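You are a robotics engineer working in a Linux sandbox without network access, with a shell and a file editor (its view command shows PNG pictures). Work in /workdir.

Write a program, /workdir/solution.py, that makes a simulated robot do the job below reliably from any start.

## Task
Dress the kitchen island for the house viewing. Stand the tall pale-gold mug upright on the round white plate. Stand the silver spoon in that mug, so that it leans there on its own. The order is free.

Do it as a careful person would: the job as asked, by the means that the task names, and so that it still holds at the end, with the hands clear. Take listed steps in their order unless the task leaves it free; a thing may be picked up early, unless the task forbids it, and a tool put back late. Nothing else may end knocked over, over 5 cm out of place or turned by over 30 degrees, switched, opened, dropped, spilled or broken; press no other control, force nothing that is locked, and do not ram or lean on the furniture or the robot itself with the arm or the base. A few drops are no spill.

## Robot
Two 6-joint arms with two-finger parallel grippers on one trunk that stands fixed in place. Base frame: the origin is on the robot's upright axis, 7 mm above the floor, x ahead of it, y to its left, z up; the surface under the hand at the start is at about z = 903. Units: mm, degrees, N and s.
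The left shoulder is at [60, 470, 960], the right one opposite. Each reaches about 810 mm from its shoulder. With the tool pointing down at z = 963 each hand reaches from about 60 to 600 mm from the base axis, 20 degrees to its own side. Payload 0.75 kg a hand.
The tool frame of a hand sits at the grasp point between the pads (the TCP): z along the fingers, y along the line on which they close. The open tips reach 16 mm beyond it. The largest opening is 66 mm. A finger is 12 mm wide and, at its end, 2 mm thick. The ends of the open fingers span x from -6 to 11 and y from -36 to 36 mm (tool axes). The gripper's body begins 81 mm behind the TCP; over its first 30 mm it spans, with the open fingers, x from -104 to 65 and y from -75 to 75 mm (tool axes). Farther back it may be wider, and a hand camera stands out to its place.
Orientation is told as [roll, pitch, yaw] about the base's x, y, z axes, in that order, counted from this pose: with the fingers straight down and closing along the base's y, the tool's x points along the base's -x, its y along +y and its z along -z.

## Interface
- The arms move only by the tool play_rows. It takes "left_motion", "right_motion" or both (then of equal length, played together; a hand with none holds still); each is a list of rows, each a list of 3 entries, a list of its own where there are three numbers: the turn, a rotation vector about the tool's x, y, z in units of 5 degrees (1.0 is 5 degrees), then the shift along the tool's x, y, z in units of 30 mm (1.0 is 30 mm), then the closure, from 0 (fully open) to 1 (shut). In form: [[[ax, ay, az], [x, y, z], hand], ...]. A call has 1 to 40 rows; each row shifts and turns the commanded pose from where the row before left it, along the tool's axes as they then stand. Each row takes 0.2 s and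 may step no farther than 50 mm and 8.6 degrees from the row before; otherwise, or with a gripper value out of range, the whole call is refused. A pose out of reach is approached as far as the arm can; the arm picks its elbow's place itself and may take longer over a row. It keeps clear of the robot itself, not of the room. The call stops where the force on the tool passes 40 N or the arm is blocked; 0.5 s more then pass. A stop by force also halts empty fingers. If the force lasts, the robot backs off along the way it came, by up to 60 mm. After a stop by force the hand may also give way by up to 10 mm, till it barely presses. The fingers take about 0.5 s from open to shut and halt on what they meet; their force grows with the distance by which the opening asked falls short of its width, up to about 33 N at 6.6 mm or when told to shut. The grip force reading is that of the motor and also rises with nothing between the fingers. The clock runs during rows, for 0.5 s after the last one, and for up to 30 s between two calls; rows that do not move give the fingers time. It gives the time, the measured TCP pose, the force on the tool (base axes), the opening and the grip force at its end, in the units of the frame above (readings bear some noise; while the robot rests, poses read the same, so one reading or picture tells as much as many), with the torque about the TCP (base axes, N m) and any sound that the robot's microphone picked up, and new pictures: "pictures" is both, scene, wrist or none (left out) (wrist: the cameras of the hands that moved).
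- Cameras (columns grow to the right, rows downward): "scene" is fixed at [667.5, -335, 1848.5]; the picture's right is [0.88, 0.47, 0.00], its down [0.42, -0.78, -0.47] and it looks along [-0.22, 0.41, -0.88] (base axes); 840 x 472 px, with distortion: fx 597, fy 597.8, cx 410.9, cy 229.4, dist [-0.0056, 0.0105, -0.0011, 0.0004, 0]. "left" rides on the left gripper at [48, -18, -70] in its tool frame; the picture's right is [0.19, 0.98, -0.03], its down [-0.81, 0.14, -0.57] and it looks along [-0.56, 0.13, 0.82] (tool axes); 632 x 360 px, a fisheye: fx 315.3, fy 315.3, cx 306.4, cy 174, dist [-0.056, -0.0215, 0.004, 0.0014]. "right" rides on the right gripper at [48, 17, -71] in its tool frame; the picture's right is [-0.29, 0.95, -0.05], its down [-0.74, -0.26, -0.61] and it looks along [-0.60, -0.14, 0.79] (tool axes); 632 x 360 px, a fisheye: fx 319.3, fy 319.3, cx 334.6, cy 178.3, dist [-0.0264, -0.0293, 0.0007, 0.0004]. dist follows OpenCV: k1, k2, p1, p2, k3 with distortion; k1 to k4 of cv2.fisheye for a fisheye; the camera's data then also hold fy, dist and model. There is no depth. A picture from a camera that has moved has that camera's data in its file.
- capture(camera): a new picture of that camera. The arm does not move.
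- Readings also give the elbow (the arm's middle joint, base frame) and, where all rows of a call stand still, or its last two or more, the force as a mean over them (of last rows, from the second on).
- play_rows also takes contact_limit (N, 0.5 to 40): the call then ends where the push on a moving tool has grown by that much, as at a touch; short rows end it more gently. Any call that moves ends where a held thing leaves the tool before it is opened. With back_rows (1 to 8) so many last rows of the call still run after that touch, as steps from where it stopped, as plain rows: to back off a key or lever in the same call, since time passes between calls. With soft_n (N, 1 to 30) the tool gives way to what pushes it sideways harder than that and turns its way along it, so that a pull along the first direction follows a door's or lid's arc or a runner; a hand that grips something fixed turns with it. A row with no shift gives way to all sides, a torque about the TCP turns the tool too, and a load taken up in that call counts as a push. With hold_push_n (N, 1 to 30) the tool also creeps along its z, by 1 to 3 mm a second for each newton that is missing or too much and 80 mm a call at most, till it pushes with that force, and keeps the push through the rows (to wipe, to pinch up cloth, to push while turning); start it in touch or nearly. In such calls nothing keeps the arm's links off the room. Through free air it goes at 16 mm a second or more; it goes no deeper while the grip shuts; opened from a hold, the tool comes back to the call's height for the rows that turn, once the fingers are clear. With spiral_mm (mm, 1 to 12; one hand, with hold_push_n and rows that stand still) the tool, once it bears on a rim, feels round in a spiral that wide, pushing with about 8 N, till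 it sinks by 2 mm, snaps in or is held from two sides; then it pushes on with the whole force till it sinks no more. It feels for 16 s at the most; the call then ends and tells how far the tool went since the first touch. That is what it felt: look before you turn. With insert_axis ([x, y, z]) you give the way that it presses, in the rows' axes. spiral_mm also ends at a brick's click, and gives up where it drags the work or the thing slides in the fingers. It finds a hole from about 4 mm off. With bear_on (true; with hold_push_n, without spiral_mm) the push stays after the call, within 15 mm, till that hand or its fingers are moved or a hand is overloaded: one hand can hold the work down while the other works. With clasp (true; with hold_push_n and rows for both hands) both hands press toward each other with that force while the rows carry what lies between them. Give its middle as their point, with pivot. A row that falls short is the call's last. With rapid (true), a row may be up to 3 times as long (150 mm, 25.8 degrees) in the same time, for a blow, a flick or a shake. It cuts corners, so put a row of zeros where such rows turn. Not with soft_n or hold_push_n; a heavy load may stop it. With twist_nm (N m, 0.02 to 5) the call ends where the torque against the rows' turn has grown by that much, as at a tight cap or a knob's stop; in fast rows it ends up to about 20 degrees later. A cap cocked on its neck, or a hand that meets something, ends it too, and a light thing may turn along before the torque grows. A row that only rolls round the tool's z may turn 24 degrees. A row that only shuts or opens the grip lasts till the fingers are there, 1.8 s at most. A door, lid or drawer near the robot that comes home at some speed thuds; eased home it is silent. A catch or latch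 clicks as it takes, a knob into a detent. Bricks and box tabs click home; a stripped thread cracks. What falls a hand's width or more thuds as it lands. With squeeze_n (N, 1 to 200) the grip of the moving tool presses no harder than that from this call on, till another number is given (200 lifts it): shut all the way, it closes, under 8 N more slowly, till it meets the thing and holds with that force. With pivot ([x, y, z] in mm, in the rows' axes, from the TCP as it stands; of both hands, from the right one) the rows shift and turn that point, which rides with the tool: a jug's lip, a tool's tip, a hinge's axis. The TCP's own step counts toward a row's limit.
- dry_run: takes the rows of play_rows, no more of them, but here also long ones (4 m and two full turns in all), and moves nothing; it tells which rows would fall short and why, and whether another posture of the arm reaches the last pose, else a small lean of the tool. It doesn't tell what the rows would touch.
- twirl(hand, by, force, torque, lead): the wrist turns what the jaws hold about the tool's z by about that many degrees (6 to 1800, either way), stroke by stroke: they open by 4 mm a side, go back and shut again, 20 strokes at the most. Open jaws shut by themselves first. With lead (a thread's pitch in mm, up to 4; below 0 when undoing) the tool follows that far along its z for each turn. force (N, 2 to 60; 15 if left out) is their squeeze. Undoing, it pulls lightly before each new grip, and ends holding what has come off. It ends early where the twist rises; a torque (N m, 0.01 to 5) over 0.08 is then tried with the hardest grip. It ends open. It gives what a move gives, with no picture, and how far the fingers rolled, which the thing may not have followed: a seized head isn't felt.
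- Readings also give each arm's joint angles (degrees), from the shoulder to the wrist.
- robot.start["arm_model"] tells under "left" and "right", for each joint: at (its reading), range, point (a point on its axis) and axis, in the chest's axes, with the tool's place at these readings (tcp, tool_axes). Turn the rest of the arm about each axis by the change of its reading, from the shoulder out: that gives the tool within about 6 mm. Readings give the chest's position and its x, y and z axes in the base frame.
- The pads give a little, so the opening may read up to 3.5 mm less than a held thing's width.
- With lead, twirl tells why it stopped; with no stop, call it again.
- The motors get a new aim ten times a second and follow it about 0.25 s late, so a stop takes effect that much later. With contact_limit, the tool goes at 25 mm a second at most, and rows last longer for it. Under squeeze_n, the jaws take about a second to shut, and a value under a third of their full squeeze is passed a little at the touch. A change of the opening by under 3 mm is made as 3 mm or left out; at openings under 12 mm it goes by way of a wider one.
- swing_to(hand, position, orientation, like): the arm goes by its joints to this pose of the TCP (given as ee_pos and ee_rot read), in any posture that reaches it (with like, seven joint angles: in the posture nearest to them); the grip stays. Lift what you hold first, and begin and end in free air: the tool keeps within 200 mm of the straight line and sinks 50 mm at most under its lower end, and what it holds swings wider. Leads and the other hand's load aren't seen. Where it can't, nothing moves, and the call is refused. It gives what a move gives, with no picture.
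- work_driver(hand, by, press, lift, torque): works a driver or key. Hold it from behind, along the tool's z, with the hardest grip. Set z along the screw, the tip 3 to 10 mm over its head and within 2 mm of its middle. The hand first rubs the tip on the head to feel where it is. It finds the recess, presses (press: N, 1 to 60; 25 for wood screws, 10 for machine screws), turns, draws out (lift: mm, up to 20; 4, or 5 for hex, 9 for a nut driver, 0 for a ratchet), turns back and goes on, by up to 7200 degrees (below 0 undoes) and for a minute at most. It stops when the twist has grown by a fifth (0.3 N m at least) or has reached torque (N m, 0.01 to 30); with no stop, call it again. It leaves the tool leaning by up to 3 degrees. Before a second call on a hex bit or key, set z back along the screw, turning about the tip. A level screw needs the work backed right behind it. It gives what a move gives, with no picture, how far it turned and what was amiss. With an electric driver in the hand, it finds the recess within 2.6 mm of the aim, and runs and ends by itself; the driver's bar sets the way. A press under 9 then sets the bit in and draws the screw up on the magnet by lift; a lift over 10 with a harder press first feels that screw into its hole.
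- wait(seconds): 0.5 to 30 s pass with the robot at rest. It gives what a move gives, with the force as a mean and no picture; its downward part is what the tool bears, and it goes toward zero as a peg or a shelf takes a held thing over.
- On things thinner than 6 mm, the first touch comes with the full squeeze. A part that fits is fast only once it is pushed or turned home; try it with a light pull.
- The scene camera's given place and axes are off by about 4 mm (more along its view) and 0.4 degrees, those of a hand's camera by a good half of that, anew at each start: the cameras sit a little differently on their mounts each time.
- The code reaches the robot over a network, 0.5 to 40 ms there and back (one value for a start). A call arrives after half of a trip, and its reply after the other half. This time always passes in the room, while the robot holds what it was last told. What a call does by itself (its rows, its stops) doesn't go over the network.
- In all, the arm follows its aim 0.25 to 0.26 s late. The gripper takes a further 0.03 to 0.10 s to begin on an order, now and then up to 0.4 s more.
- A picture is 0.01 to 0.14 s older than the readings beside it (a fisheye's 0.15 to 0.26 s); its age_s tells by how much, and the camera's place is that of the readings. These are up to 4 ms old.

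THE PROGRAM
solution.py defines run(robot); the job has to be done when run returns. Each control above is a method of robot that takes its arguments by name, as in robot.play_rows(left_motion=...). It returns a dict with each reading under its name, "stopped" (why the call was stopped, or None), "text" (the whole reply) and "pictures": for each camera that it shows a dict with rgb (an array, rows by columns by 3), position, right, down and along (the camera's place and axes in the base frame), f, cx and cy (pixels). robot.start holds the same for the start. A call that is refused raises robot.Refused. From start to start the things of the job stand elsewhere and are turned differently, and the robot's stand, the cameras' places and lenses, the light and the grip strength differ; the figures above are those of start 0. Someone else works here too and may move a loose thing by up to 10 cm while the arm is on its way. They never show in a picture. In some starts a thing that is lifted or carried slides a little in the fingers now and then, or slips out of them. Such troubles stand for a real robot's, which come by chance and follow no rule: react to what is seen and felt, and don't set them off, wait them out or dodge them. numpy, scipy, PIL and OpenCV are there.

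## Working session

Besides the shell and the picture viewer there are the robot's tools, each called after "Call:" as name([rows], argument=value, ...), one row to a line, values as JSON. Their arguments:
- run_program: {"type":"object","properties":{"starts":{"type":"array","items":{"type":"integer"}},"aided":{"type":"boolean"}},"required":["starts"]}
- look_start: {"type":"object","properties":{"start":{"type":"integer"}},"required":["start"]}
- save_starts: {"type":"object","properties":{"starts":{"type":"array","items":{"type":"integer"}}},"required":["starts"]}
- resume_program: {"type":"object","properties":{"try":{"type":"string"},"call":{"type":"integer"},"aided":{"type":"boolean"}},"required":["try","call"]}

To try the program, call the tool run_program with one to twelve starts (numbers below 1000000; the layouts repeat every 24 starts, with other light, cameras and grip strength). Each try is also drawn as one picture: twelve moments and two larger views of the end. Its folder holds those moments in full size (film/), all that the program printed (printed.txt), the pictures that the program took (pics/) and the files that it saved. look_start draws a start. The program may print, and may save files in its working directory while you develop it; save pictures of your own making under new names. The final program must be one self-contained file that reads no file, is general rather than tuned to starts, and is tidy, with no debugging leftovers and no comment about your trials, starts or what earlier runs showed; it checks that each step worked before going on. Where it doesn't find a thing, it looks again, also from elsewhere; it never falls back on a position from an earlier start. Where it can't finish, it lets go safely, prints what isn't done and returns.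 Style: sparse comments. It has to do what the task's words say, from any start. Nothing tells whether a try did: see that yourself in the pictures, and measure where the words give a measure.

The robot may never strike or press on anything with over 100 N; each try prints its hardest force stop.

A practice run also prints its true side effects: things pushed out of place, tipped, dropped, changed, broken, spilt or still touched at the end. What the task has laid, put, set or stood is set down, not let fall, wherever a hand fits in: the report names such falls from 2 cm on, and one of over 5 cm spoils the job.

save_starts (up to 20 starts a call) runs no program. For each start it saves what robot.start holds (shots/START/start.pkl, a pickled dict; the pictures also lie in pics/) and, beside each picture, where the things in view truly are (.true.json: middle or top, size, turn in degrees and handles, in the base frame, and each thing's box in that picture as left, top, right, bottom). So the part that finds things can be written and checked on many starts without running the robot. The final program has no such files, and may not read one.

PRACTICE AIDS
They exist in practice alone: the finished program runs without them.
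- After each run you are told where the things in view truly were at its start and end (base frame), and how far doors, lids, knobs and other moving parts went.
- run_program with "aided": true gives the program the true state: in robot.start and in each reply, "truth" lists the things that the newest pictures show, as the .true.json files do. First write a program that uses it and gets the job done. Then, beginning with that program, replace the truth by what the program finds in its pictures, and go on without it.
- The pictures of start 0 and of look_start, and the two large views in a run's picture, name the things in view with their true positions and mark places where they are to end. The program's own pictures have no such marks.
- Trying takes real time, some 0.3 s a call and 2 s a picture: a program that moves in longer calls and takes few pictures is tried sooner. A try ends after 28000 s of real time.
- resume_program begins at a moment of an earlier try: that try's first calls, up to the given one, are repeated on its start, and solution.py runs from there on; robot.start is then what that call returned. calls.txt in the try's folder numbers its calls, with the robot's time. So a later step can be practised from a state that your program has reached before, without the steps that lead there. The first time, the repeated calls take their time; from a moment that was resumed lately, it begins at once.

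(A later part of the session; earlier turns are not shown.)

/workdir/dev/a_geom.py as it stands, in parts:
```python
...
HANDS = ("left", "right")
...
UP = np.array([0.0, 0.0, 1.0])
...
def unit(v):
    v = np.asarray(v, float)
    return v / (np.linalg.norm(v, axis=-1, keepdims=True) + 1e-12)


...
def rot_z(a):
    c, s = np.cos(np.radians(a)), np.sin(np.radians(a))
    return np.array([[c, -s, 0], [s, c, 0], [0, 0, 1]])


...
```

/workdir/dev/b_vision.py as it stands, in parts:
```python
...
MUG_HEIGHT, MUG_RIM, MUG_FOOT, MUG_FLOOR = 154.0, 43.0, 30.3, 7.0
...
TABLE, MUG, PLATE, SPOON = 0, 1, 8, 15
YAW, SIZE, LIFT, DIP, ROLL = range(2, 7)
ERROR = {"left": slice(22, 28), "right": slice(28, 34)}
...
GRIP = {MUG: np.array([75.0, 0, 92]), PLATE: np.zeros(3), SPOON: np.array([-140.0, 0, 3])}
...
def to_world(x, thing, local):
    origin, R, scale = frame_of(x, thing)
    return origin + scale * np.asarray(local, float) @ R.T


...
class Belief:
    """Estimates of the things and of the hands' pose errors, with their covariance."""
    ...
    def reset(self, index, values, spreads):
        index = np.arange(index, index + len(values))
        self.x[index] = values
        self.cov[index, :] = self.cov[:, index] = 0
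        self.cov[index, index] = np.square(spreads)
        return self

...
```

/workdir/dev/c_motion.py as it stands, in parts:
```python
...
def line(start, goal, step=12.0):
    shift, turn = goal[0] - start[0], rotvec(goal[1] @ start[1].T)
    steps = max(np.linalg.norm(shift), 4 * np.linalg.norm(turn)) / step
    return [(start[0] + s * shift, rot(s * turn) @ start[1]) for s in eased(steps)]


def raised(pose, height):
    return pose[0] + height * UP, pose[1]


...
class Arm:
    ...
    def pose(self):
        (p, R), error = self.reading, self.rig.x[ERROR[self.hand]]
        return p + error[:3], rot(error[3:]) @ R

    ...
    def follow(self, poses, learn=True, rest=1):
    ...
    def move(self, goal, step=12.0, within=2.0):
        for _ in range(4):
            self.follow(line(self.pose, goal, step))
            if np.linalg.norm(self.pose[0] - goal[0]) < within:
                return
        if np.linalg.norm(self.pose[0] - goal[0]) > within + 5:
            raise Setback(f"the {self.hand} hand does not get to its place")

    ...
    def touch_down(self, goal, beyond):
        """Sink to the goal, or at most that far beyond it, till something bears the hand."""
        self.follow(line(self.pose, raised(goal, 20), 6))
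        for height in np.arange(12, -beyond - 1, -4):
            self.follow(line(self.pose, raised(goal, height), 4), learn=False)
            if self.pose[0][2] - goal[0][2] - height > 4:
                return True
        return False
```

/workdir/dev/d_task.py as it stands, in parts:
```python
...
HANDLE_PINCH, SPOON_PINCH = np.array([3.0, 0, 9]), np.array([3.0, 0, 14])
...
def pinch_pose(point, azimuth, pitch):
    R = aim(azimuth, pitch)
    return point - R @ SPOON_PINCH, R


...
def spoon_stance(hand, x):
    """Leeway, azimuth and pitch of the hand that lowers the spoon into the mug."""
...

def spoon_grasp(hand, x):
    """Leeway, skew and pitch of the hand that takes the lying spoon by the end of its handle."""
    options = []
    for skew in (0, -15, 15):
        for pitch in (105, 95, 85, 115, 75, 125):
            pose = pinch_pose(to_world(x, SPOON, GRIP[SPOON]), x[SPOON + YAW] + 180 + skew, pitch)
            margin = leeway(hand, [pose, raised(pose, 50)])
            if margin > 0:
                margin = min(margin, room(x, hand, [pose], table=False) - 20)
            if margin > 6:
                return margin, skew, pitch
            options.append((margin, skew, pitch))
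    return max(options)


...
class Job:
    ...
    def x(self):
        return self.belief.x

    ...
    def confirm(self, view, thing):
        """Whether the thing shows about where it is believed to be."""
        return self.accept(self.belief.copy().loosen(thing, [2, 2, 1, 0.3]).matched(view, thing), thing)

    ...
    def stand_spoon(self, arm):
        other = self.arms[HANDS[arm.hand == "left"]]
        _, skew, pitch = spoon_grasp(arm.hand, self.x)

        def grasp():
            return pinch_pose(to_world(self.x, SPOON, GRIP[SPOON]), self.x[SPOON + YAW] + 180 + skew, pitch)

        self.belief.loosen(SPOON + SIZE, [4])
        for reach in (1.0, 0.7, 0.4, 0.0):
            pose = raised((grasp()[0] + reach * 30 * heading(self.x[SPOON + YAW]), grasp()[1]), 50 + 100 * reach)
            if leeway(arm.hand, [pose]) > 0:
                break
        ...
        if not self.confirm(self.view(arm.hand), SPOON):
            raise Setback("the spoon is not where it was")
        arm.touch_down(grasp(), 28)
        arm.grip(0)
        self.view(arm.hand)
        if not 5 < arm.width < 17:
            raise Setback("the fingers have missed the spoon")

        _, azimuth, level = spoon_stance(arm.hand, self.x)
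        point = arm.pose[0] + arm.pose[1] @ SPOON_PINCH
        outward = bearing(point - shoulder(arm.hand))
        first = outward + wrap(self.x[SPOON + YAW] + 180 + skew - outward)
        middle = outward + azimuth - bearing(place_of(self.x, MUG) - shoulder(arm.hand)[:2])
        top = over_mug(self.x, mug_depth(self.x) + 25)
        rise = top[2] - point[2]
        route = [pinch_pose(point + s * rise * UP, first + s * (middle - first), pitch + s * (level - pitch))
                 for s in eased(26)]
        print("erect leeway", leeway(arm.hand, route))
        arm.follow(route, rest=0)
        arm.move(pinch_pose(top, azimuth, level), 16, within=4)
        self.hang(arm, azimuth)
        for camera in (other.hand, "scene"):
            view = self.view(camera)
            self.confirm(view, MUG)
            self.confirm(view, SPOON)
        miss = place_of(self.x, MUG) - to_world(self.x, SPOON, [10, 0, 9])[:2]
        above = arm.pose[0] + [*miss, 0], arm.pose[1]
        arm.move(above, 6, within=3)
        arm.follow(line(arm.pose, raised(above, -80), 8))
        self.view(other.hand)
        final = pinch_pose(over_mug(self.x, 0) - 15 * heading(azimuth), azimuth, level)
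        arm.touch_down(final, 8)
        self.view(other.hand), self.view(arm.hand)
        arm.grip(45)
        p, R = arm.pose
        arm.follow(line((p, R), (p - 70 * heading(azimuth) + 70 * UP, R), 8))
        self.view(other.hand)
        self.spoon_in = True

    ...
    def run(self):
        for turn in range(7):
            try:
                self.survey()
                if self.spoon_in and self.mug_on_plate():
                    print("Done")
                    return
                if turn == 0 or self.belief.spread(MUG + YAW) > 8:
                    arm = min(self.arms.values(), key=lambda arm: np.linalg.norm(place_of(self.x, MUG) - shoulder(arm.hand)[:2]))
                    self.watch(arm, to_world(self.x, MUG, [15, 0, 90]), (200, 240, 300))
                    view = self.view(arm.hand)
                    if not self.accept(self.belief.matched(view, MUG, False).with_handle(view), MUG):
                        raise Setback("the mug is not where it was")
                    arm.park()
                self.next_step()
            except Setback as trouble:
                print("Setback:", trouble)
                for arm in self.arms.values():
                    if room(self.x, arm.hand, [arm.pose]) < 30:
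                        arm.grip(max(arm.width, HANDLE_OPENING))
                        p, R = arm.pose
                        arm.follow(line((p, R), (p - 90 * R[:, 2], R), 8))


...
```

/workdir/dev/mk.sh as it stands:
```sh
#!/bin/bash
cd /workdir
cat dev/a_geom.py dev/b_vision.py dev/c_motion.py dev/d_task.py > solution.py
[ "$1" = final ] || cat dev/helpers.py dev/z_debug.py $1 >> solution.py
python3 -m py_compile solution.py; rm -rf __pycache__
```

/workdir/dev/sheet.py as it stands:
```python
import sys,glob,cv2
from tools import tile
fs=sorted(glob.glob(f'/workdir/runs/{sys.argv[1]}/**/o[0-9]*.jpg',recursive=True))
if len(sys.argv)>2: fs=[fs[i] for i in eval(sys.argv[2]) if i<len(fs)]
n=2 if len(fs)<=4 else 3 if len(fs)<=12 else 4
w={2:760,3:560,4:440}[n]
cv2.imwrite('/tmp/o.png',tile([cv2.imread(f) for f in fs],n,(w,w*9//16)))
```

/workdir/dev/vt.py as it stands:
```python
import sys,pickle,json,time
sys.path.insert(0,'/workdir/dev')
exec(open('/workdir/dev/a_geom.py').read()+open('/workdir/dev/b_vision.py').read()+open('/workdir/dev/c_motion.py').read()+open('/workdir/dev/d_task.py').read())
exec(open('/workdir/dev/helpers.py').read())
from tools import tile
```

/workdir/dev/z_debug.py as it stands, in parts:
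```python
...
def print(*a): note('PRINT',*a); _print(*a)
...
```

```bash
cd /workdir && ls runs/014_start0 | head -50 | tr '\n' ' '; head -62 runs/014_start0/log.txt | sed 's/  */ /g' | cut -c1-230; echo; head -36 runs/014_start19/log.txt | sed 's/  */ /g' | cut -c1-200
```

```text
calls.txt film film.png log.txt o00.jpg o01.jpg o02.jpg o03.jpg o04.jpg o05.jpg o06.jpg o07.jpg o08.jpg o09.jpg o10.jpg o11.jpg o12.jpg o13.jpg o14.jpg o15.jpg o16.jpg pics printed.txt solution.py views.pkl [ 0.0 #2] == survey
[ 0.0 #3] follow left 7 [ 270. 690. 1150.] miss [-1. -1.3 0.9] [ 0.2 0.3 -0.3] F [5.1 6.8 5.7] w 66.0 q [ 48 -14 88 -3 96 23]
[ 0.0 #4] follow right 36 [ 270. -690. 1150.] miss [-1.3 -4.7 -6.9] [ 1.6 0.1 -0.1] F [ 10.3 -10.3 9.8] w 66.0 q [-50 -13 88 5 96 -24]
[ 10.4 #5] view 0 scene survey mug[504 277 981] y91 t0 z903 spoon[ 507 -110 912] y91 t0 z903 
[ 10.4 #5] fit mug 0.84 OK [507.5 252.9 108.1 99.4 0. 0. 0. ] tab 905.7 err [ 3.1 -5.1 17.1 -3.2] hand 
[ 10.4 #5] fit plate 0.98 OK [706. 89.1 0. 94.6 0. 0. 0. ] tab 906.0 err [ 2. -4.9 0. 0.3] hand 
[ 10.4 #5] fit spoon 0.59 OK [509.7 -50. 89.5 97.9 0. 0. 0. ] tab 905.0 err [ 3.9 -4.7 -1.5 -1.6] hand 
[ 18.4 #6] follow left 28 [ 379.2 324. 1141.3] miss [ 0.1 -3.9 -8.1] [1. 0.5 0. ] F [-6.7 2.8 -5.8] w 66.0 q [-25 -12 91 1 81 -1]
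[ 18.4 #7] view 1 left run mug[504 277 981] y91 t0 z903 spoon[ 507 -110 912] y91 t0 z903 
[ 18.4 #7] fit mug 0.83 OK [507. 254.5 83.8 99.8 0. 0. 0. ] tab 903.0 err [ 2.7 -3.5 -7.2 -2.8] hand [11.1 -5.1 -3.1 0.2 3.2 0.2]
[ 25.5 #8] follow left 30 [ 258.9 695.1 1153.1] miss [-0.6 1.8 9.5] [ 0.9 -1.8 -0.1] F [ -3.3 -8.3 -10.5] w 66.0 q [ 59 -17 89 -12 94 32]
[ 25.5 #8] == move_mug left [477. 100.5 83.8 99.8 0. ]
[ 34.2 #9] follow left 38 [ 366. 319.9 1001. ] miss [ 0.6 1.6 -7. ] [1.7 0.4 0.1] F [-1.9 3.6 2.7] w 66.0 q [ -46 -21 150 103 38 -123]
[ 34.2 #10] view 2 left take_mug mug[504 277 981] y91 t0 z903 spoon[ 507 -110 912] y91 t0 z903 plate[704 94 913] y-82 t0 z903
[ 34.2 #10] fit mug 0.71 OK [506.5 253.9 85.3 99.9 0. 0. 0. ] tab 903.3 err [ 2.2 -4.1 -5.7 -2.7] hand [12. 6.5 -2.9 -0.3 -0.1 1.5]
[ 36.3 #11] follow left 6 [ 419.6 321.2 1001.4] miss [0.9 1.4 1.4] [ 0.1 -0.3 0.1] F [-10.6 4.2 -0.5] w 66.0 q [ -39 -15 143 109 33 -126]
[ 36.3 #12] view 3 left take_mug mug[504 277 981] y91 t0 z903 spoon[ 507 -110 912] y91 t0 z903 plate[704 94 913] y-82 t0 z903
[ 36.3 #12] fit mug 0.65 OK [506.2 254.6 86.4 99.9 0. 0. 0. ] tab 903.4 err [ 1.8 -3.4 -4.6 -2.7] hand [12.2 6. -3.3 -0.5 -0.3 1.4]
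[ 38.2 #13] follow left 5 [ 458.8 332.7 1001.4] miss [-0.8 0.5 0.6] [-0. -0.1 -0.1] F [-11.2 3.6 0.2] w 66.0 q [ -32 -10 139 116 28 -129]
[ 38.2 #14] view 4 left take_mug mug[504 277 981] y91 t0 z903 spoon[ 507 -110 912] y91 t0 z903 plate[704 94 913] y-82 t0 z903
[ 38.2 #14] fit mug 0.63 OK [505.7 255. 86.3 99.9 0. 0. 0. ] tab 903.6 err [ 1.3 -3. -4.7 -2.7] hand [12.2 4.4 -4.1 -1. -0.9 2. ]
[ 40.1 #15] grip left 31.0 31.0 0.1 mug[504 277 981] y91 t0 z903 spoon[ 507 -110 912] y91 t0 z903
[ 42.0 #16] follow left 6 [ 481.3 331.6 1001.6] miss [-0. -0.2 0.7] [-0.3 0.1 0.4] F [-10.9 4. 0.2] w 31.0 q [ -29 -7 134 116 25 -128] mug[504 277 981] y91 t0 z903 spoon[ 507 -110 912] y91 t0 z903
[ 42.0 #17] view 5 left take_mug mug[504 277 981] y91 t0 z903 spoon[ 507 -110 912] y91 t0 z903 plate[704 94 913] y-82 t0 z903
[ 44.1 #18] follow left 7 [ 503.2 330.2 1001.6] miss [0. 0.7 0.1] [ 0.2 -0.1 -0. ] F [-11.5 4.3 -1.4] w 31.0 q [ -27 -4 130 120 23 -130] mug[504 277 981] y91 t0 z903 spoon[ 507 -110 912] y91 t0 z903
[ 44.1 #19] view 6 left take_mug mug[504 277 981] y91 t0 z903 spoon[ 507 -110 912] y91 t0 z903 plate[704 94 913] y-82 t0 z903
[ 45.9 #20] grip left 0 10.1 33.3 mug[504 277 982] y91 t4 z899 spoon[ 507 -110 912] y91 t0 z903
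[ 48.6 #21] follow left 10 [ 503.2 330.2 1039.6] miss [ -0.7 -3.2 -12.2] [ 1.3 1.3 -0.8] F [ 0.6 -2.6 -12.1] w 10.1 q [ -27 -7 127 101 20 -109] mug[ 501 275 1006] y91 t5 z923 spoon[ 507 -110 912] y91 t0 z903
[ 50.1 #22] follow left 4 [ 503.2 330.2 1039.6] miss [-0.8 -0.7 -0.6] [ 0.4 -0.1 -0.5] F [ 1.5 -2.8 -9.9] w 10.1 q [ -27 -8 127 101 20 -109] mug[ 502 277 1019] y91 t4 z936 spoon[ 507 -110 912] y91 t0 z903
[ 50.1 #23] view 7 left move_mug mug[ 502 277 1019] y91 t4 z936 spoon[ 507 -110 912] y91 t0 z903 plate[704 94 913] y-82 t0 z903
[ 50.1 #24] view 8 scene move_mug mug[ 502 277 1019] y91 t4 z936 spoon[ 507 -110 912] y91 t0 z903 plate[704 94 913] y-82 t0 z903
[ 54.1 #25] follow left 16 [ 477.9 175.8 1039.6] miss [-0.3 1.9 -2.3] [-0.3 0.8 1. ] F [-9.6 12.9 -5.9] w 10.1 q [ -50 4 111 83 39 -102] mug[ 476 125 1016] y90 t5 z932 spoon[ 507 -110 912] y91 t0 z903
[ 54.1 #26] view 9 left move_mug mug[ 476 125 1016] y90 t5 z932 spoon[ 507 -110 912] y91 t0 z903 plate[704 94 913] y-82 t0 z903
[ 54.1 #27] view 10 scene move_mug mug[ 476 125 1016] y90 t5 z932 spoon[ 507 -110 912] y91 t0 z903 plate[704 94 913] y-82 t0 z903
[ 55.8 #28] follow left 4 [ 477.9 175.8 1021.6] miss [-1.6 0.9 -1.3] [ 0.6 0. -0.3] F [-0.6 -2.2 2.3] w 10.1 q [ -50 6 113 89 38 -107] mug[474 124 998] y89 t4 z916 spoon[ 507 -110 912] y91 t0 z903
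[ 57.1 #29] follow left 3 [ 477.9 175.8 1013.6] miss [ 0.6 -0.2 -0.1] [-0.2 0.3 -0.1] F [ 0.6 -0.9 1.8] w 10.1 q [ -50 6 113 90 38 -110] mug[477 123 993] y89 t4 z909 spoon[ 507 -110 912] y91 t0 z903
[ 58.2 #30] follow left 2 [ 477.9 175.8 1009.6] miss [ 0.6 -0.5 -0.1] [-0.3 0.3 -0.1] F [ 0.7 -1. 2.8] w 10.1 q [ -50 7 114 91 38 -111] mug[477 123 989] y89 t4 z905 spoon[ 507 -110 912] y91 t0 z903
[ 59.3 #31] follow left 2 [ 477.9 175.8 1005.6] miss [ 1. -0.7 0.7] [-0.2 0.3 -0.1] F [ 1.4 -1.3 1.5] w 10.1 q [ -50 7 114 92 38 -112] mug[477 122 986] y89 t4 z902 spoon[ 507 -110 912] y91 t0 z903
[ 60.5 #32] follow left 2 [ 477.9 175.8 1001.6] miss [ 0.8 -0.9 1.1] [-0.6 0.1 -0.1] F [ 1.4 -1.7 3.8] w 10.1 q [ -50 8 114 93 38 -114] mug[477 122 983] y89 t4 z899 spoon[ 507 -110 912] y91 t0 z903
[ 61.6 #33] follow left 2 [477.9 175.8 997.6] miss [ 0.9 -0.4 4.1] [-1. -0.3 -0.2] F [-0.9 -2.1 4.4] w 10.1 q [ -50 8 115 95 38 -115] mug[477 122 982] y89 t4 z899 spoon[ 507 -110 912] y91 t0 z903
[ 61.6 #33] touch True 0.1
[ 61.6 #34] view 11 left move_mug mug[477 122 982] y89 t4 z899 spoon[ 507 -110 912] y91 t0 z903 plate[704 94 913] y-82 t0 z903
[ 63.3 #35] grip left 31.0 31.1 0.1 mug[473 118 982] y88 t0 z903 spoon[ 507 -110 912] y91 t0 z903
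[ 68.7 #36] follow left 23 [ 359.1 189.2 1000.7] miss [ 1.8 -1.7 4.6] [-1.8 -0.1 0.1] F [ 7. -9.8 -2.6] w 31.1 q [ -67 -4 130 87 52 -121] mug[473 119 981] y87 t0 z903 spoon[ 507 -110 912] y91 t0 z903
[ 68.7 #37] view 12 left move_mug mug[473 119 981] y87 t0 z903 spoon[ 507 -110 912] y91 t0 z903 plate[704 94 913] y-82 t0 z903
[ 68.7 #37] fit mug 0.8 OK [469.6 96.6 79.1 100.3 0. 0. 0. ] tab 901.9 err [-2.4 -3.4 -7.9 -2.3] hand [11.7 4.4 -1.4 -0.4 2.6 2.8]
[ 68.7 #37] == survey
[ 78.5 #39] follow left 42 [ 258.3 685.6 1151.4] miss [ 1.7 -2. 10.6] [ 2. -1.6 0.2] F [ -4.8 -9. -11.2] w 66.0 q [ 55 -21 93 -9 93 33]
[ 78.5 #40] view 13 scene survey mug[473 119 981] y87 t0 z903 spoon[ 507 -110 912] y91 t0 z903 
[ 78.5 #40] fit mug 0.76 OK [475.1 97.2 85.5 100.5 0. 0. 0. ] tab 901.2 err [ 3.1 -2.9 -1.5 -2.1] hand 
[ 78.5 #40] fit plate 0.98 OK [706.1 91.3 0. 95.1 0. 0. 0. ] tab 901.2 err [ 2.1 -2.7 0. 0.7] hand 
[ 78.5 #40] fit spoon 0.61 OK [509. -49.6 89.6 98.6 0. 0. 0. ] tab 901.2 err [ 3.1 -4.3 -1.4 -0.9] hand 
[ 78.5 #40] == stand_spoon right
[ 85.0 #41] follow right 27 [ 508.1 -164.2 1066.9] miss [-3.9 3.4 9.6] [ 0.2 -1.2 -0.2] F [-25.6 -15.8 -15.1] w 66.0 q [ 30 37 32 12 101 124]
[ 85.0 #42] view 14 right stand_spoon mug[473 119 981] y87 t0 z903 spoon[ 507 -110 912] y91 t0 z903 plate[704 94 913] y-82 t0 z903
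[ 85.0 #42] fit spoon 0.67 OK [508.7 -49.8 89.8 95.2 0. 0. 0. ] tab 900.3 err [ 2.8 -4.4 -1.2 -4.3] hand [ 1.2 6.1 8.3 2.4 -0.3 -2. ]
[ 92.4 #43] follow left 32 [ 363.7 197.4 1216.7] miss [-0.4 -2.4 -8.3] [ 1.7 0.6 -0.6] F [-6.1 7.6 -6.6] w 66.0 q [-42 4 56 0 100 0]
[ 96.5 #44] follow right 17 [ 508.1 -189.6 960.9] miss [-3.8 4.3 0.1] [-0. 0.5 0.4] F [3.5 2.3 7. ] w 40.0 q [ 27 31 65 11 78 113] mug[473 119 981] y87 t0 z903 spoon[ 507 -110 912] y91 t0 z903
[ 96.5 #45] view 15 right stand_spoon mug[473 119 981] y87 t0 z903 spoon[ 507 -110 912] y91 t0 z903 plate[704 94 913] y-82 t0 z903
[ 96.5 #45] fit spoon 0.76 OK [508.6 -49.9 89.9 95.4 0. 0. 0. ] tab 899.5 err [ 2.7 -4.6 -1.1 -4.1] hand [ 1.4 8.8 13.5 2. -0.2 -2.1]
[ 99.3 #46] follow right 9 [ 508.4 -190. 935.1] miss [-0.3 -0.6 -0.5] [-0.4 0.1 0.1] F [4. 3.3 6. ] w 40.0 q [ 26 32 70 12 72 111] mug[473 119 981] y87 t0 z903 spoon[ 507 -110 912] y91 t0 z903
[ 100.6 #47] follow right 3 [ 508.4 -190. 927.1] miss [ 0. -0.6 3.2] [ 0.3 0.1 -0.2] F [ 9.6 3.5 16.4] w 40.9 q [ 26 32 71 12 71 111] mug[473 119 981] y87 t0 z903 spoon[ 507 -110 912] y91 t0 z903

[ 0.0 #2] == survey
[ 0.0 #3] follow left 8 [ 270. 690. 1150.] miss [-0.9 -0.4 0.7] [ 0.1 0. -0.1] F [ 9.3 9.7 10.9] w 66.0 q [ 49 -14 88 -4 96 23]
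[ 0.0 #4] follow right 32 [ 270. -690. 1150.] miss [-0.7 -3.3 -5.5] [ 1.7 0.1 -0.3] F [ 8.5 -7.9 7.1] w 66.0 q [-50 -13 88 5 96 -23]
[ 9.9 #5] view 0 scene survey mug[501 146 988] y88 t0 z911 spoon[ 488 -241 920] y88 t0 z911 
[ 9.9 #5] fit mug 0.85 OK [499.8 129.4 68.4 101.4 0. 0. 0. ] tab 905.4 err [ -0.5 2.4 -19.6 1.4] hand 
[ 9.9 #5] fit plate 0.95 OK [ 654.6 -131.2 -0. 104.6 0. 0. 0. ] tab 905.8 err [-2.4 -1.2 -0. 0.9] hand 
[ 9.9 #5] fit spoon 0.69 OK [ 487.3 -176.4 87.9 98.3 0. 0. 0. ] tab 903.8 err [-2.9 1.3 -0.1 0.8] hand 
[ 18.6 #6] follow left 32 [ 396. 224.5 1142. ] miss [-1. -5.1 -1.7] [ 0.8 -0.6 -0.3] F [-8.6 5.6 -4.6] w 66.0 q [-37 0 77 1 83 0]
[ 18.6 #7] view 1 left run mug[501 146 988] y88 t0 z911 spoon[ 488 -241 920] y88 t0 z911 
[ 18.6 #7] fit mug 0.81 OK [499.6 128.9 84.6 101.2 0. 0. 0. ] tab 906.2 err [-0.7 1.9 -3.4 1.2] hand [-0.6 7.8 -1.1 0.7 2.6 1.8]
[ 26.3 #8] follow left 33 [ 270.6 682.2 1151.1] miss [-0.8 1.7 -0.1] [-0.5 -1.1 0.1] F [7.1 7.9 5.3] w 66.0 q [ 51 -17 92 -11 94 28]
[ 26.3 #8] == move_mug left [456.9 3.2 99.6 101.2 0. ]
[ 36.3 #10] follow left 42 [ 357.8 193.4 1005.5] miss [-0.7 1.3 -3.7] [ 1.1 -0.3 0.1] F [-0.2 5. 3.5] w 66.0 q [ -66 -2 130 88 55 -121]
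[ 36.3 #11] view 2 left take_mug mug[501 146 988] y88 t0 z911 spoon[ 488 -241 920] y88 t0 z911 plate[ 657 -130 921] y-21 t0 z911
[ 36.3 #11] fit mug 0.72 OK [499.3 128.1 84.9 101.2 0. 0. 0. ] tab 906.9 err [-1. 1.1 -3.1 1.2] hand [ 2.6 8.3 2. -0.5 -0.1 2.6]
[ 38.7 #12] follow left 7 [ 412.8 196.9 1006.1] miss [ 1.2 -0.9 3.2] [-0.1 -0.4 0.3] F [-5.3 8.2 0.1] w 66.0 q [ -57 1 125 94 45 -119]
[ 38.7 #13] view 3 left take_mug mug[572 271 953] y144 t74 z860 spoon[ 488 -241 920] y88 t0 z911 plate[ 657 -130 921] y-21 t0 z911
[ 38.7 #13] fit mug 0.09 NO [499.7 127.8 85.1 101.2 0. 0. 0. ] tab 907.3 err [ -87.6 -132. -58.9 1.2] hand [ 1.8 8.9 -0.6 -0.6 -0.9 2.3]
[ 38.7 #13] PRINT Setback: the mug is not where it was
[ 40.4 #14] grip left 66.0 66.0 0.0 mug[589 271 940] y151 t85 z869 spoon[ 488 -241 920] y88 t0 z911
[ 44.6 #15] follow left 17 [ 330.6 202.9 1042.4] miss [-0.2 -3.2 -4.5] [ 0.4 0.1 -0.6] F [ 7.2 -12.6 -2.2] w 66.0 q [ -71 -9 130 82 57 -113]
[ 44.6 #15] == survey
[ 54.5 #17] follow left 43 [ 267.4 681.7 1148. ] miss [-0.9 -1.4 10.3] [ 1.4 -1.9 0.2] F [-5.3 -8. -9.8] w 66.0 q [ 47 -19 91 -4 95 27]
[ 54.5 #18] view 4 scene survey mug[589 271 940] y151 t85 z869 spoon[ 488 -241 920] y88 t0 z911 
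[ 54.5 #18] fit mug 0.04 NO [499.1 128.2 84.9 101.2 0. 0. 0. ] tab 906.9 err [-106.5 -133.5 -66.1 1.2] hand 
[ 54.5 #18] fit mug 0.45 NO [590.1 238.8 151.3 101. 0. 0. 0. ] tab 905.6 err [-15.5 -23. 0.3 1. ] hand 
[ 54.5 #18] PRINT Setback: the mug is not to be seen
[ 54.5 #18] == survey
[ 54.5 #19] view 5 scene survey mug[589 271 940] y151 t85 z869 spoon[ 488 -241 920] y88 t0 z911 
[ 54.5 #19] fit mug 0.05 NO [500.1 128.1 85. 101.2 0. 0. 0. ] tab 906.9 err [-105.6 -133.7 -66. 1.2] hand 
[ 54.5 #19] fit mug 0.45 NO [590.3 239.1 92.8 100.9 0. 0. 0. ] tab 905.2 err [-15.3 -22.7 -58.2 0.9] hand 
[ 54.5 #19] PRINT Setback: the mug is not to be seen
[ 54.5 #19] == survey
[ 54.5 #20] view 6 scene survey mug[589 271 940] y151 t85 z869 spoon[ 488 -241 920] y88 t0 z911 
[ 54.5 #20] fit mug 0.05 NO [500.6 127.7 85. 101.2 0. 0. 0. ] tab 906.9 err [-105. -134.1 -66. 1.2] hand 
[ 54.5 #20] fit mug 0.45 NO [590.1 238.8 162.8 100.9 0. 0. 0. ] tab 905.7 err [-15.5 -23. 11.8 0.9] hand 
```

View /workdir/runs/014_start19/film.png

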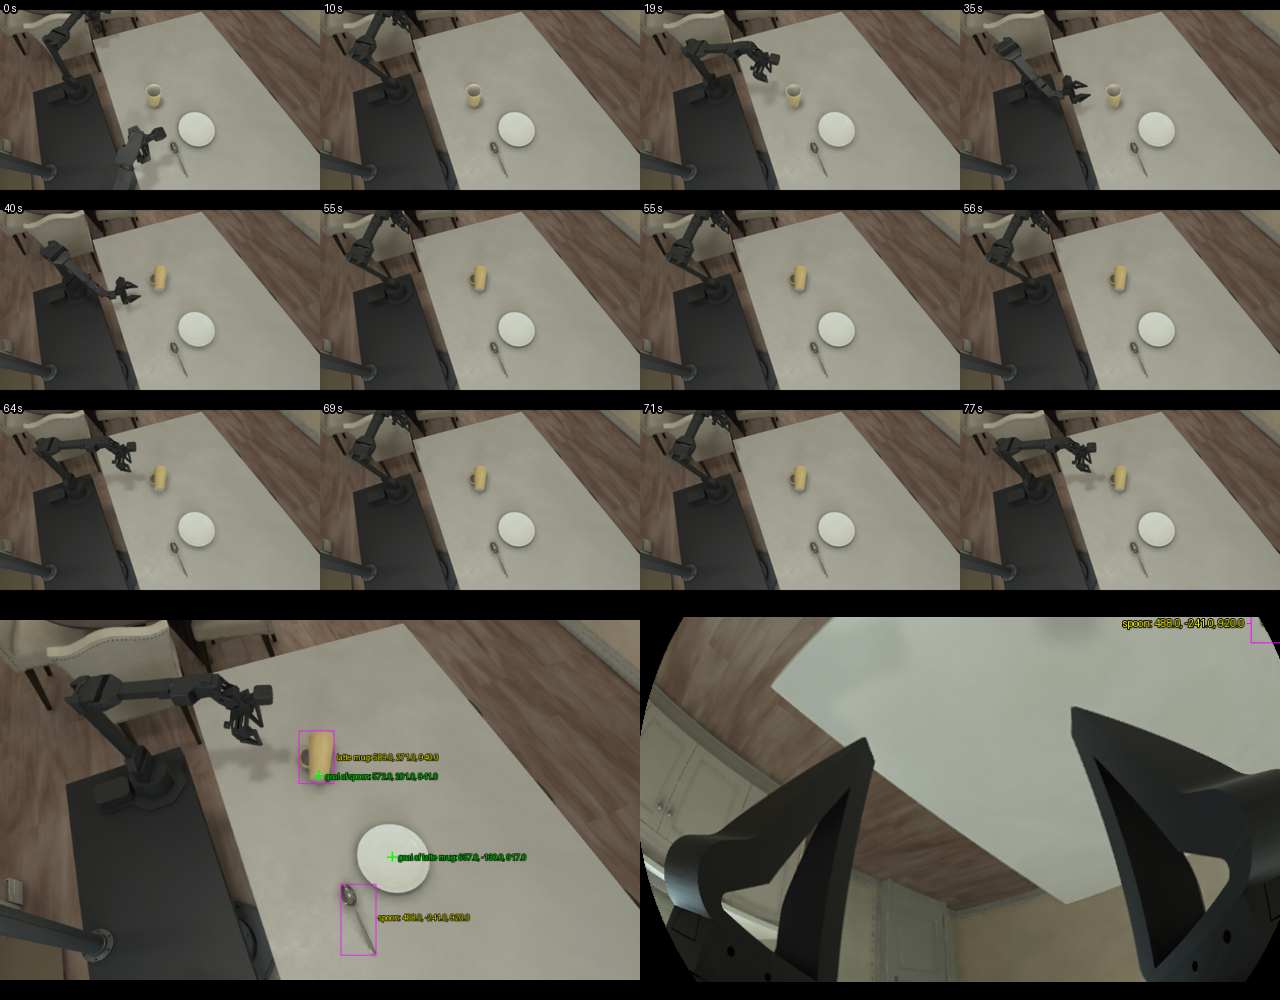

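```bash
cd /workdir && cat > /tmp/q.py <<'EOF'
import sys,glob; sys.path.insert(0,'dev')
from vt import *
for f in sorted(glob.glob('runs/*/log.pkl')):
    L=pickle.load(open(f,'rb')); prev={}
    for i,(tag,r) in enumerate(L):
        for t in r.get('truth') or []:
            if 'centre' not in t: continue
            c=np.array(t['centre']); n=t['name']
            if n in prev and np.linalg.norm(c-prev[n][0])>25 and r['left_finger_force']<3 and r['right_finger_force']<3:
                r0=prev[n][1]
                print(f[5:17],i,tag,n,prev[n][0],c,'d',c-prev[n][0],t['yaw'],t['tilt'],'t',r0['time_s'],r['time_s'],'dist',[int(np.linalg.norm(np.array(q[h+'_ee_pos'])-prev[n][0])) for h in HANDS for q in (r0,r)])
            prev[n]=(c,r)
EOF
python3 /tmp/q.py; tail -n +63 runs/014_start0/log.txt | sed 's/  */ /g' | cut -c1-230 | head -8;  python3 dev/sheet.py 014_start19 "[1,2,3,4]"
```

```text
004_start19/ 21 open latte mug [610.  81. 976.] [624.  69. 943.] d [ 14. -12. -33.] 56.0 85 t 41.5 43.4 dist [58, 56, 596, 596]
006_start19/ 18 open latte mug [473. 124. 996.] [405. 185. 940.] d [-68.  61. -56.] 77.0 85 t 30.4 32.1 dist [107, 107, 348, 347]
007_start18/ 5  latte mug [540.  45. 981.] [566. 123. 952.] d [ 26.  78. -29.] 122.0 74 t 9.7 10.5 dist [77, 78, 407, 407]
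007_start18/ 6  latte mug [566. 123. 952.] [593. 119. 931.] d [ 27.  -4. -21.] 139.0 85 t 10.5 11.8 dist [146, 146, 488, 488]
008_start19/ 18 far latte mug [517. 135. 988.] [523. 217. 988.] d [ 6. 82.  0.] 78.0 3 t 30.1 31.4 dist [166, 150, 381, 381]
008_start7/l 20 far latte mug [501. 208. 986.] [543. 286. 987.] d [42. 78.  1.] 86.0 0 t 29.9 31.2 dist [160, 160, 408, 408]
009_start19/ 63  latte mug [505. 178. 988.] [561. 188. 980.] d [56. 10. -8.] 90.0 46 t 107.8 109.7 dist [69, 58, 409, 409]
009_start19/ 64 at latte mug [561. 188. 980.] [598. 199. 940.] d [ 37.  11. -40.] 101.0 85 t 109.7 110.4 dist [51, 51, 448, 448]
[ 101.9 #48] follow right 3 [ 508.4 -190. 923.1] miss [ 0. -0.5 7.3] [ 0.5 -0.3 0. ] F [ 7.8 1.5 19.9] w 40.9 q [ 26 32 71 12 71 110] mug[473 119 981] y87 t0 z903 spoon[ 507 -110 912] y91 t0 z903
[ 101.9 #48] touch True 15.3
[ 103.6 #49] grip right 0 12.2 32.5 mug[473 119 981] y87 t0 z903 spoon[ 507 -109 912] y89 t4 z901
[ 103.6 #50] view 16 right stand_spoon mug[473 119 981] y87 t0 z903 spoon[ 507 -109 912] y89 t4 z901 plate[704 94 913] y-82 t0 z903
[ 103.6 #50] PRINT erect leeway 2.627566789543721
[ 112.2 #51] follow right 40 [ 494.6 -185.5 1250.7] miss [-4.2 -1.9 6.1] [ 0.8 -0.5 0.6] F [10.9 11.5 5.1] w 12.2 q [ 40 -8 98 -77 20 77] mug[473 119 981] y87 t0 z903 spoon[ 509 -182 1161] y22 t106 z1063
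[ 118.3 #52] follow right 27 [ 464.1 89.4 1250.7] miss [-0.6 1.2 -0.8] [-0.6 -0.5 0.1] F [ -5.6 -14. -5.4] w 12.2 q [ 59 29 48 -44 26 41] mug[486 173 968] y92 t42 z862 spoon[ 487 108 1161] y36 t113 z1066
[ 118.3 #52] PRINT Traceback (most recent call last):
```

View /tmp/o.png

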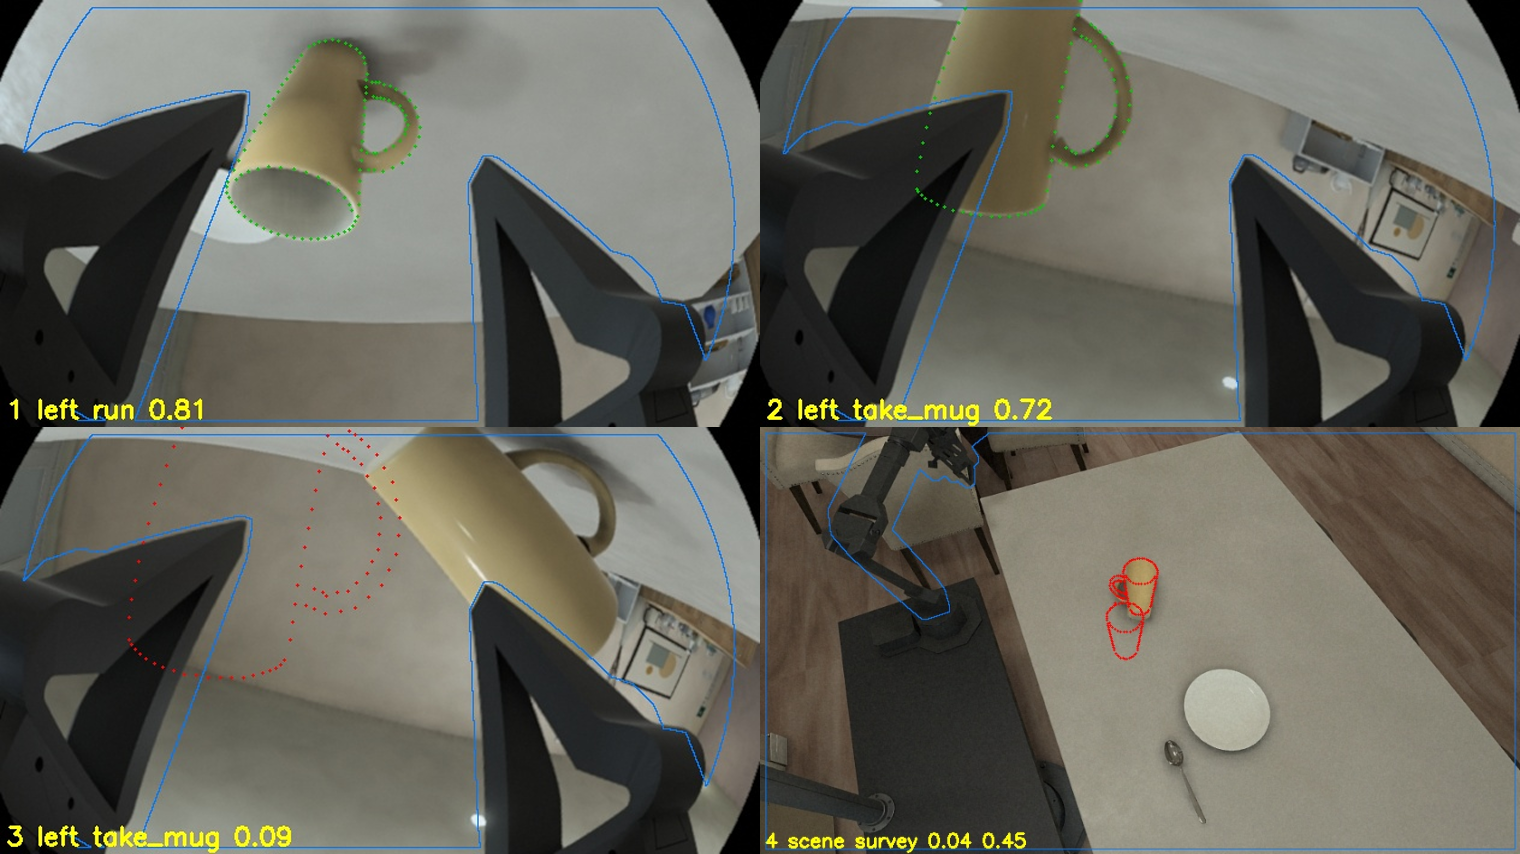

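```bash
cd /workdir && python3 - <<'EOF'
d=open('dev/d_task.py').read()
d=d.replace('''def spoon_grasp(hand, x):''','''def spoon_grasp(hand, x, wanted=100):''')
d=d.replace("for pitch in (105, 95, 85, 115, 75, 125):","for pitch in wanted + np.array([0, -8, 8, -16, 16, -24, 24]):")
d=d.replace('''        _, skew, pitch = spoon_grasp(arm.hand, self.x)
''','''        _, azimuth, level = spoon_stance(arm.hand, self.x)
        _, skew, pitch = spoon_grasp(arm.hand, self.x, level + 87)
''')
d=d.replace('''        _, azimuth, level = spoon_stance(arm.hand, self.x)
        point =''','''        point =''')
old=d[d.index('        arm.follow(route, rest=0)'):d.index('        arm.follow(line(arm.pose, raised(above, -80), 8))')]
new='''        arm.follow(route, rest=0)
        self.belief.reset(ERROR[arm.hand].start, self.x[ERROR[arm.hand]] / 2, Belief.HAND_SPREAD)
        arm.move(pinch_pose(top + 115 * unit((point - top) * [1, 1, 0]), azimuth, level), 16, within=8)
        dip, roll = pitch - level + 3, 0
        for spread in (8, 3):
            held = arm.pose[0] + arm.pose[1] @ SPOON_PINCH - rot_z(azimuth + 180) @ GRIP[SPOON] * self.x[SPOON + SIZE] / 100
            self.belief.reset(SPOON, [*held[:2], azimuth + 180], [8, 8, 0.1])
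            self.belief.reset(SPOON + LIFT, [held[2] - self.x[TABLE], dip, roll], [8, spread, 3])
            for camera in (other.hand, "scene"):
                view = self.view(camera)
                self.confirm(view, MUG)
                self.confirm(view, SPOON)
            dip, roll = self.x[SPOON + DIP], self.x[SPOON + ROLL]
            miss = to_world(self.x, MUG, (MUG_HEIGHT + 45) * UP) - to_world(self.x, SPOON, [10, 0, 9])
            above = arm.pose[0] + miss, arm.pose[1]
            if miss[2] > 5:
                arm.move(raised(arm.pose, miss[2]), within=5)
            arm.move(above, 9, within=3)
'''
d=d.replace(old,new)
d=d.replace("for turn in range(7):","for turn in range(6):")
open('dev/d_task.py','w').write(d)
c=open('dev/c_motion.py').read()
c=c.replace('''raised(goal, 20), 6))
        for height in np.arange(12, -beyond - 1, -4):''','''raised(goal, 26), 6))
        for height in np.arange(16, -beyond - 1, -4):''')
open('dev/c_motion.py','w').write(c)
EOF
dev/mk.sh
```

```text
(no output)
```

Call:
run_program(starts=[3,0,2,8,12,13,21,9], aided=true)

```text
start 3: the program ran to its end; ended at 166 s after 79 calls; force stops 0; side effects: none; picture: runs/015_start3/film.png
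truly, at the start (base frame, mm): latte mug middle [469.0, 123.0, 987.0], turned 89.0 degrees; side plate top [543.0, -58.0, 916.0], turned 179.0 degrees; spoon middle [464.0, -265.0, 919.0], turned 89.0 degrees; gold mug top [469.0, 105.0, 917.0], turned 89.0 degrees; side plate middle [543.0, -58.0, 920.0], turned 179.0 degrees
truly, at the end (base frame, mm): latte mug middle [542.0, -43.0, 993.0], turned 85.0 degrees; side plate top [543.0, -58.0, 916.0], turned 179.0 degrees; spoon middle [557.0, -61.0, 1016.0], turned -174.0 degrees; gold mug top [541.0, -61.0, 923.0], turned 85.0 degrees
erect leeway 31.400783087853426
Done
t 165.9 calls 79 views 26

start 0: the program ran to its end; ended at 225 s after 113 calls; force stops 0; side effects: none; picture: runs/015_start0/film.png
truly, at the start (base frame, mm): latte mug middle [504.0, 277.0, 981.0], turned 91.0 degrees; side plate top [704.0, 94.0, 909.0], turned -82.0 degrees; spoon middle [507.0, -110.0, 912.0], turned 91.0 degrees
truly, at the end (base frame, mm): latte mug middle [697.0, 108.0, 988.0], turned 70.0 degrees; side plate top [704.0, 94.0, 909.0], turned -82.0 degrees; spoon middle [707.0, 91.0, 1011.0], turned -174.0 degrees; gold mug top [691.0, 92.0, 916.0], turned 70.0 degrees
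erect leeway 10.20875223293325
Done
t 225.1 calls 113 views 38

start 2: the program ran to its end; ended at 254 s after 130 calls; force stops 0; side effects: none; picture: runs/015_start2/film.png
truly, at the start (base frame, mm): latte mug middle [550.0, -1.0, 980.0], turned 90.0 degrees; side plate top [709.0, -213.0, 914.0], turned 72.0 degrees; spoon middle [552.0, -387.0, 916.0], turned 90.0 degrees; gold mug top [550.0, -17.0, 914.0], turned 90.0 degrees; side plate middle [709.0, -213.0, 918.0], turned 72.0 degrees
truly, at the end (base frame, mm): latte mug middle [707.0, -196.0, 987.0], turned 89.0 degrees; side plate top [709.0, -213.0, 914.0], turned 72.0 degrees; spoon middle [525.0, -588.0, 916.0], turned 154.0 degrees; gold mug top [707.0, -212.0, 921.0], turned 89.0 degrees; side plate middle [709.0, -213.0, 918.0], turned 72.0 degrees
erect leeway 14.868426192350544
Setback: stopped in row 15 (right hand): the held thing left the tool; the commanded pose is now the measured one
erect leeway 14.164351606645045
Setback: stopped in row 30 (right hand): the held thing left the tool; the commanded pose is now the measured one
Setback: the fingers have missed the spoon
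Setback: the fingers have missed the spoon
t 254.0 calls 130 views 41

start 8: the program ran to its end; ended at 228 s after 108 calls; force stops 1, the hardest at 40 N; side effects: gold mug tipped; picture: runs/015_start8/film.png
truly, at the start (base frame, mm): latte mug middle [486.0, 94.0, 980.0], turned 91.0 degrees; side plate top [681.0, -72.0, 916.0], turned -92.0 degrees; spoon middle [495.0, -292.0, 918.0], turned 91.0 degrees
truly, at the end (base frame, mm): latte mug middle [710.0, -103.0, 972.0], turned 72.0 degrees; side plate top [681.0, -72.0, 916.0], turned -92.0 degrees; spoon middle [732.0, -148.0, 938.0], turned 123.0 degrees; gold mug top [678.0, -53.0, 943.0], turned 72.0 degrees
erect leeway 21.865625029486203
Setback: stopped in row 3 (right hand): the force on the tool passed its limit at 40 N (the readings are from after the stop); the commanded pose is now the measured one
Setback: the mug is not to be seen
Setback: the mug is not to be seen
Setback: the mug is not to be seen
t 226.6 calls 108 views 38

start 12: the program ran to its end; ended at 159 s after 71 calls; force stops 0; side effects: none; picture: runs/015_start12/film.png
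truly, at the start (base frame, mm): latte mug middle [515.0, 172.0, 981.0], turned 88.0 degrees; side plate top [598.0, -5.0, 917.0], turned -2.0 degrees; spoon middle [503.0, -213.0, 919.0], turned 88.0 degrees; gold mug top [515.0, 156.0, 918.0], turned 88.0 degrees; side plate middle [598.0, -5.0, 921.0], turned -2.0 degrees
truly, at the end (base frame, mm): latte mug middle [599.0, 10.0, 987.0], turned 75.0 degrees; side plate top [598.0, -5.0, 917.0], turned -2.0 degrees; spoon middle [575.0, -11.0, 1012.0], turned 26.0 degrees; gold mug top [595.0, -5.0, 924.0], turned 75.0 degrees
erect leeway 14.710437114637983
Done
t 158.5 calls 71 views 26

start 13: the program ran to its end; ended at 115 s after 59 calls; force stops 0; side effects: none; picture: runs/015_start13/film.png
truly, at the start (base frame, mm): latte mug middle [482.0, 663.0, 990.0], turned 95.0 degrees; side plate top [690.0, 448.0, 919.0], turned -34.0 degrees; spoon middle [518.0, 277.0, 921.0], turned 95.0 degrees; gold mug top [483.0, 645.0, 920.0], turned 95.0 degrees
truly, at the end (base frame, mm): latte mug middle [686.0, 463.0, 996.0], turned 63.0 degrees; spoon middle [735.0, 364.0, 930.0], turned -89.0 degrees
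truly, parts that move: middle island unit drawer slides from 0 (shut) to 475 (open) mm: 0 at the start, 0 to 0 on the way, 0 at the end; far island unit drawer slides from 0 (shut) to 475 (open) mm: 0 at the start, 0 to 0 on the way, 0 at the end
erect leeway 22.83070139762529
Setback: stopped in row 19 (left hand): the held thing left the tool; the commanded pose is now the measured one
Setback: the spoon is not to be seen
Setback: the spoon is not to be seen
Setback: the spoon is not to be seen
Setback: the spoon is not to be seen
t 106.2 calls 59 views 23

start 21: the program ran to its end; ended at 216 s after 104 calls; force stops 0; side effects: none; picture: runs/015_start21/film.png
truly, at the start (base frame, mm): latte mug middle [480.0, 66.0, 978.0], turned 92.0 degrees; side plate top [662.0, -141.0, 910.0], turned -171.0 degrees; spoon middle [494.0, -320.0, 913.0], turned 92.0 degrees; side plate middle [662.0, -141.0, 914.0], turned -171.0 degrees
truly, at the end (base frame, mm): latte mug middle [663.0, -120.0, 984.0], turned 90.0 degrees; side plate top [662.0, -141.0, 910.0], turned -171.0 degrees; spoon middle [678.0, -136.0, 1006.0], turned -170.0 degrees; gold mug top [663.0, -137.0, 917.0], turned 90.0 degrees
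erect leeway 16.32551304741589
Setback: stopped in row 14 (right hand): the held thing left the tool; the commanded pose is now the measured one
Setback: the spoon is not to be seen
Setback: the spoon is not to be seen
Setback: the spoon is not to be seen
t 214.4 calls 104 views 36

start 9: the program ran to its end; ended at 28 s after 13 calls; force stops 0; side effects: none; picture: runs/015_start9/film.png
truly, at the start (base frame, mm): latte mug middle [502.0, 176.0, 987.0], turned 90.0 degrees; side plate top [670.0, -54.0, 916.0], turned -157.0 degrees; spoon middle [499.0, -212.0, 918.0], turned 90.0 degrees
truly, at the end (base frame, mm): latte mug middle [502.0, 176.0, 987.0], turned 90.0 degrees; side plate top [670.0, -54.0, 916.0], turned -157.0 degrees; spoon middle [499.0, -212.0, 918.0], turned 90.0 degrees
Setback: no way is found to bring the things together
Setback: no way is found to bring the things together
Setback: no way is found to bring the things together
Setback: no way is found to bring the things together
Setback: no way is found to bring the things together
Setback: no way is found to bring the things together
t 25.8 calls 13 views 7
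```

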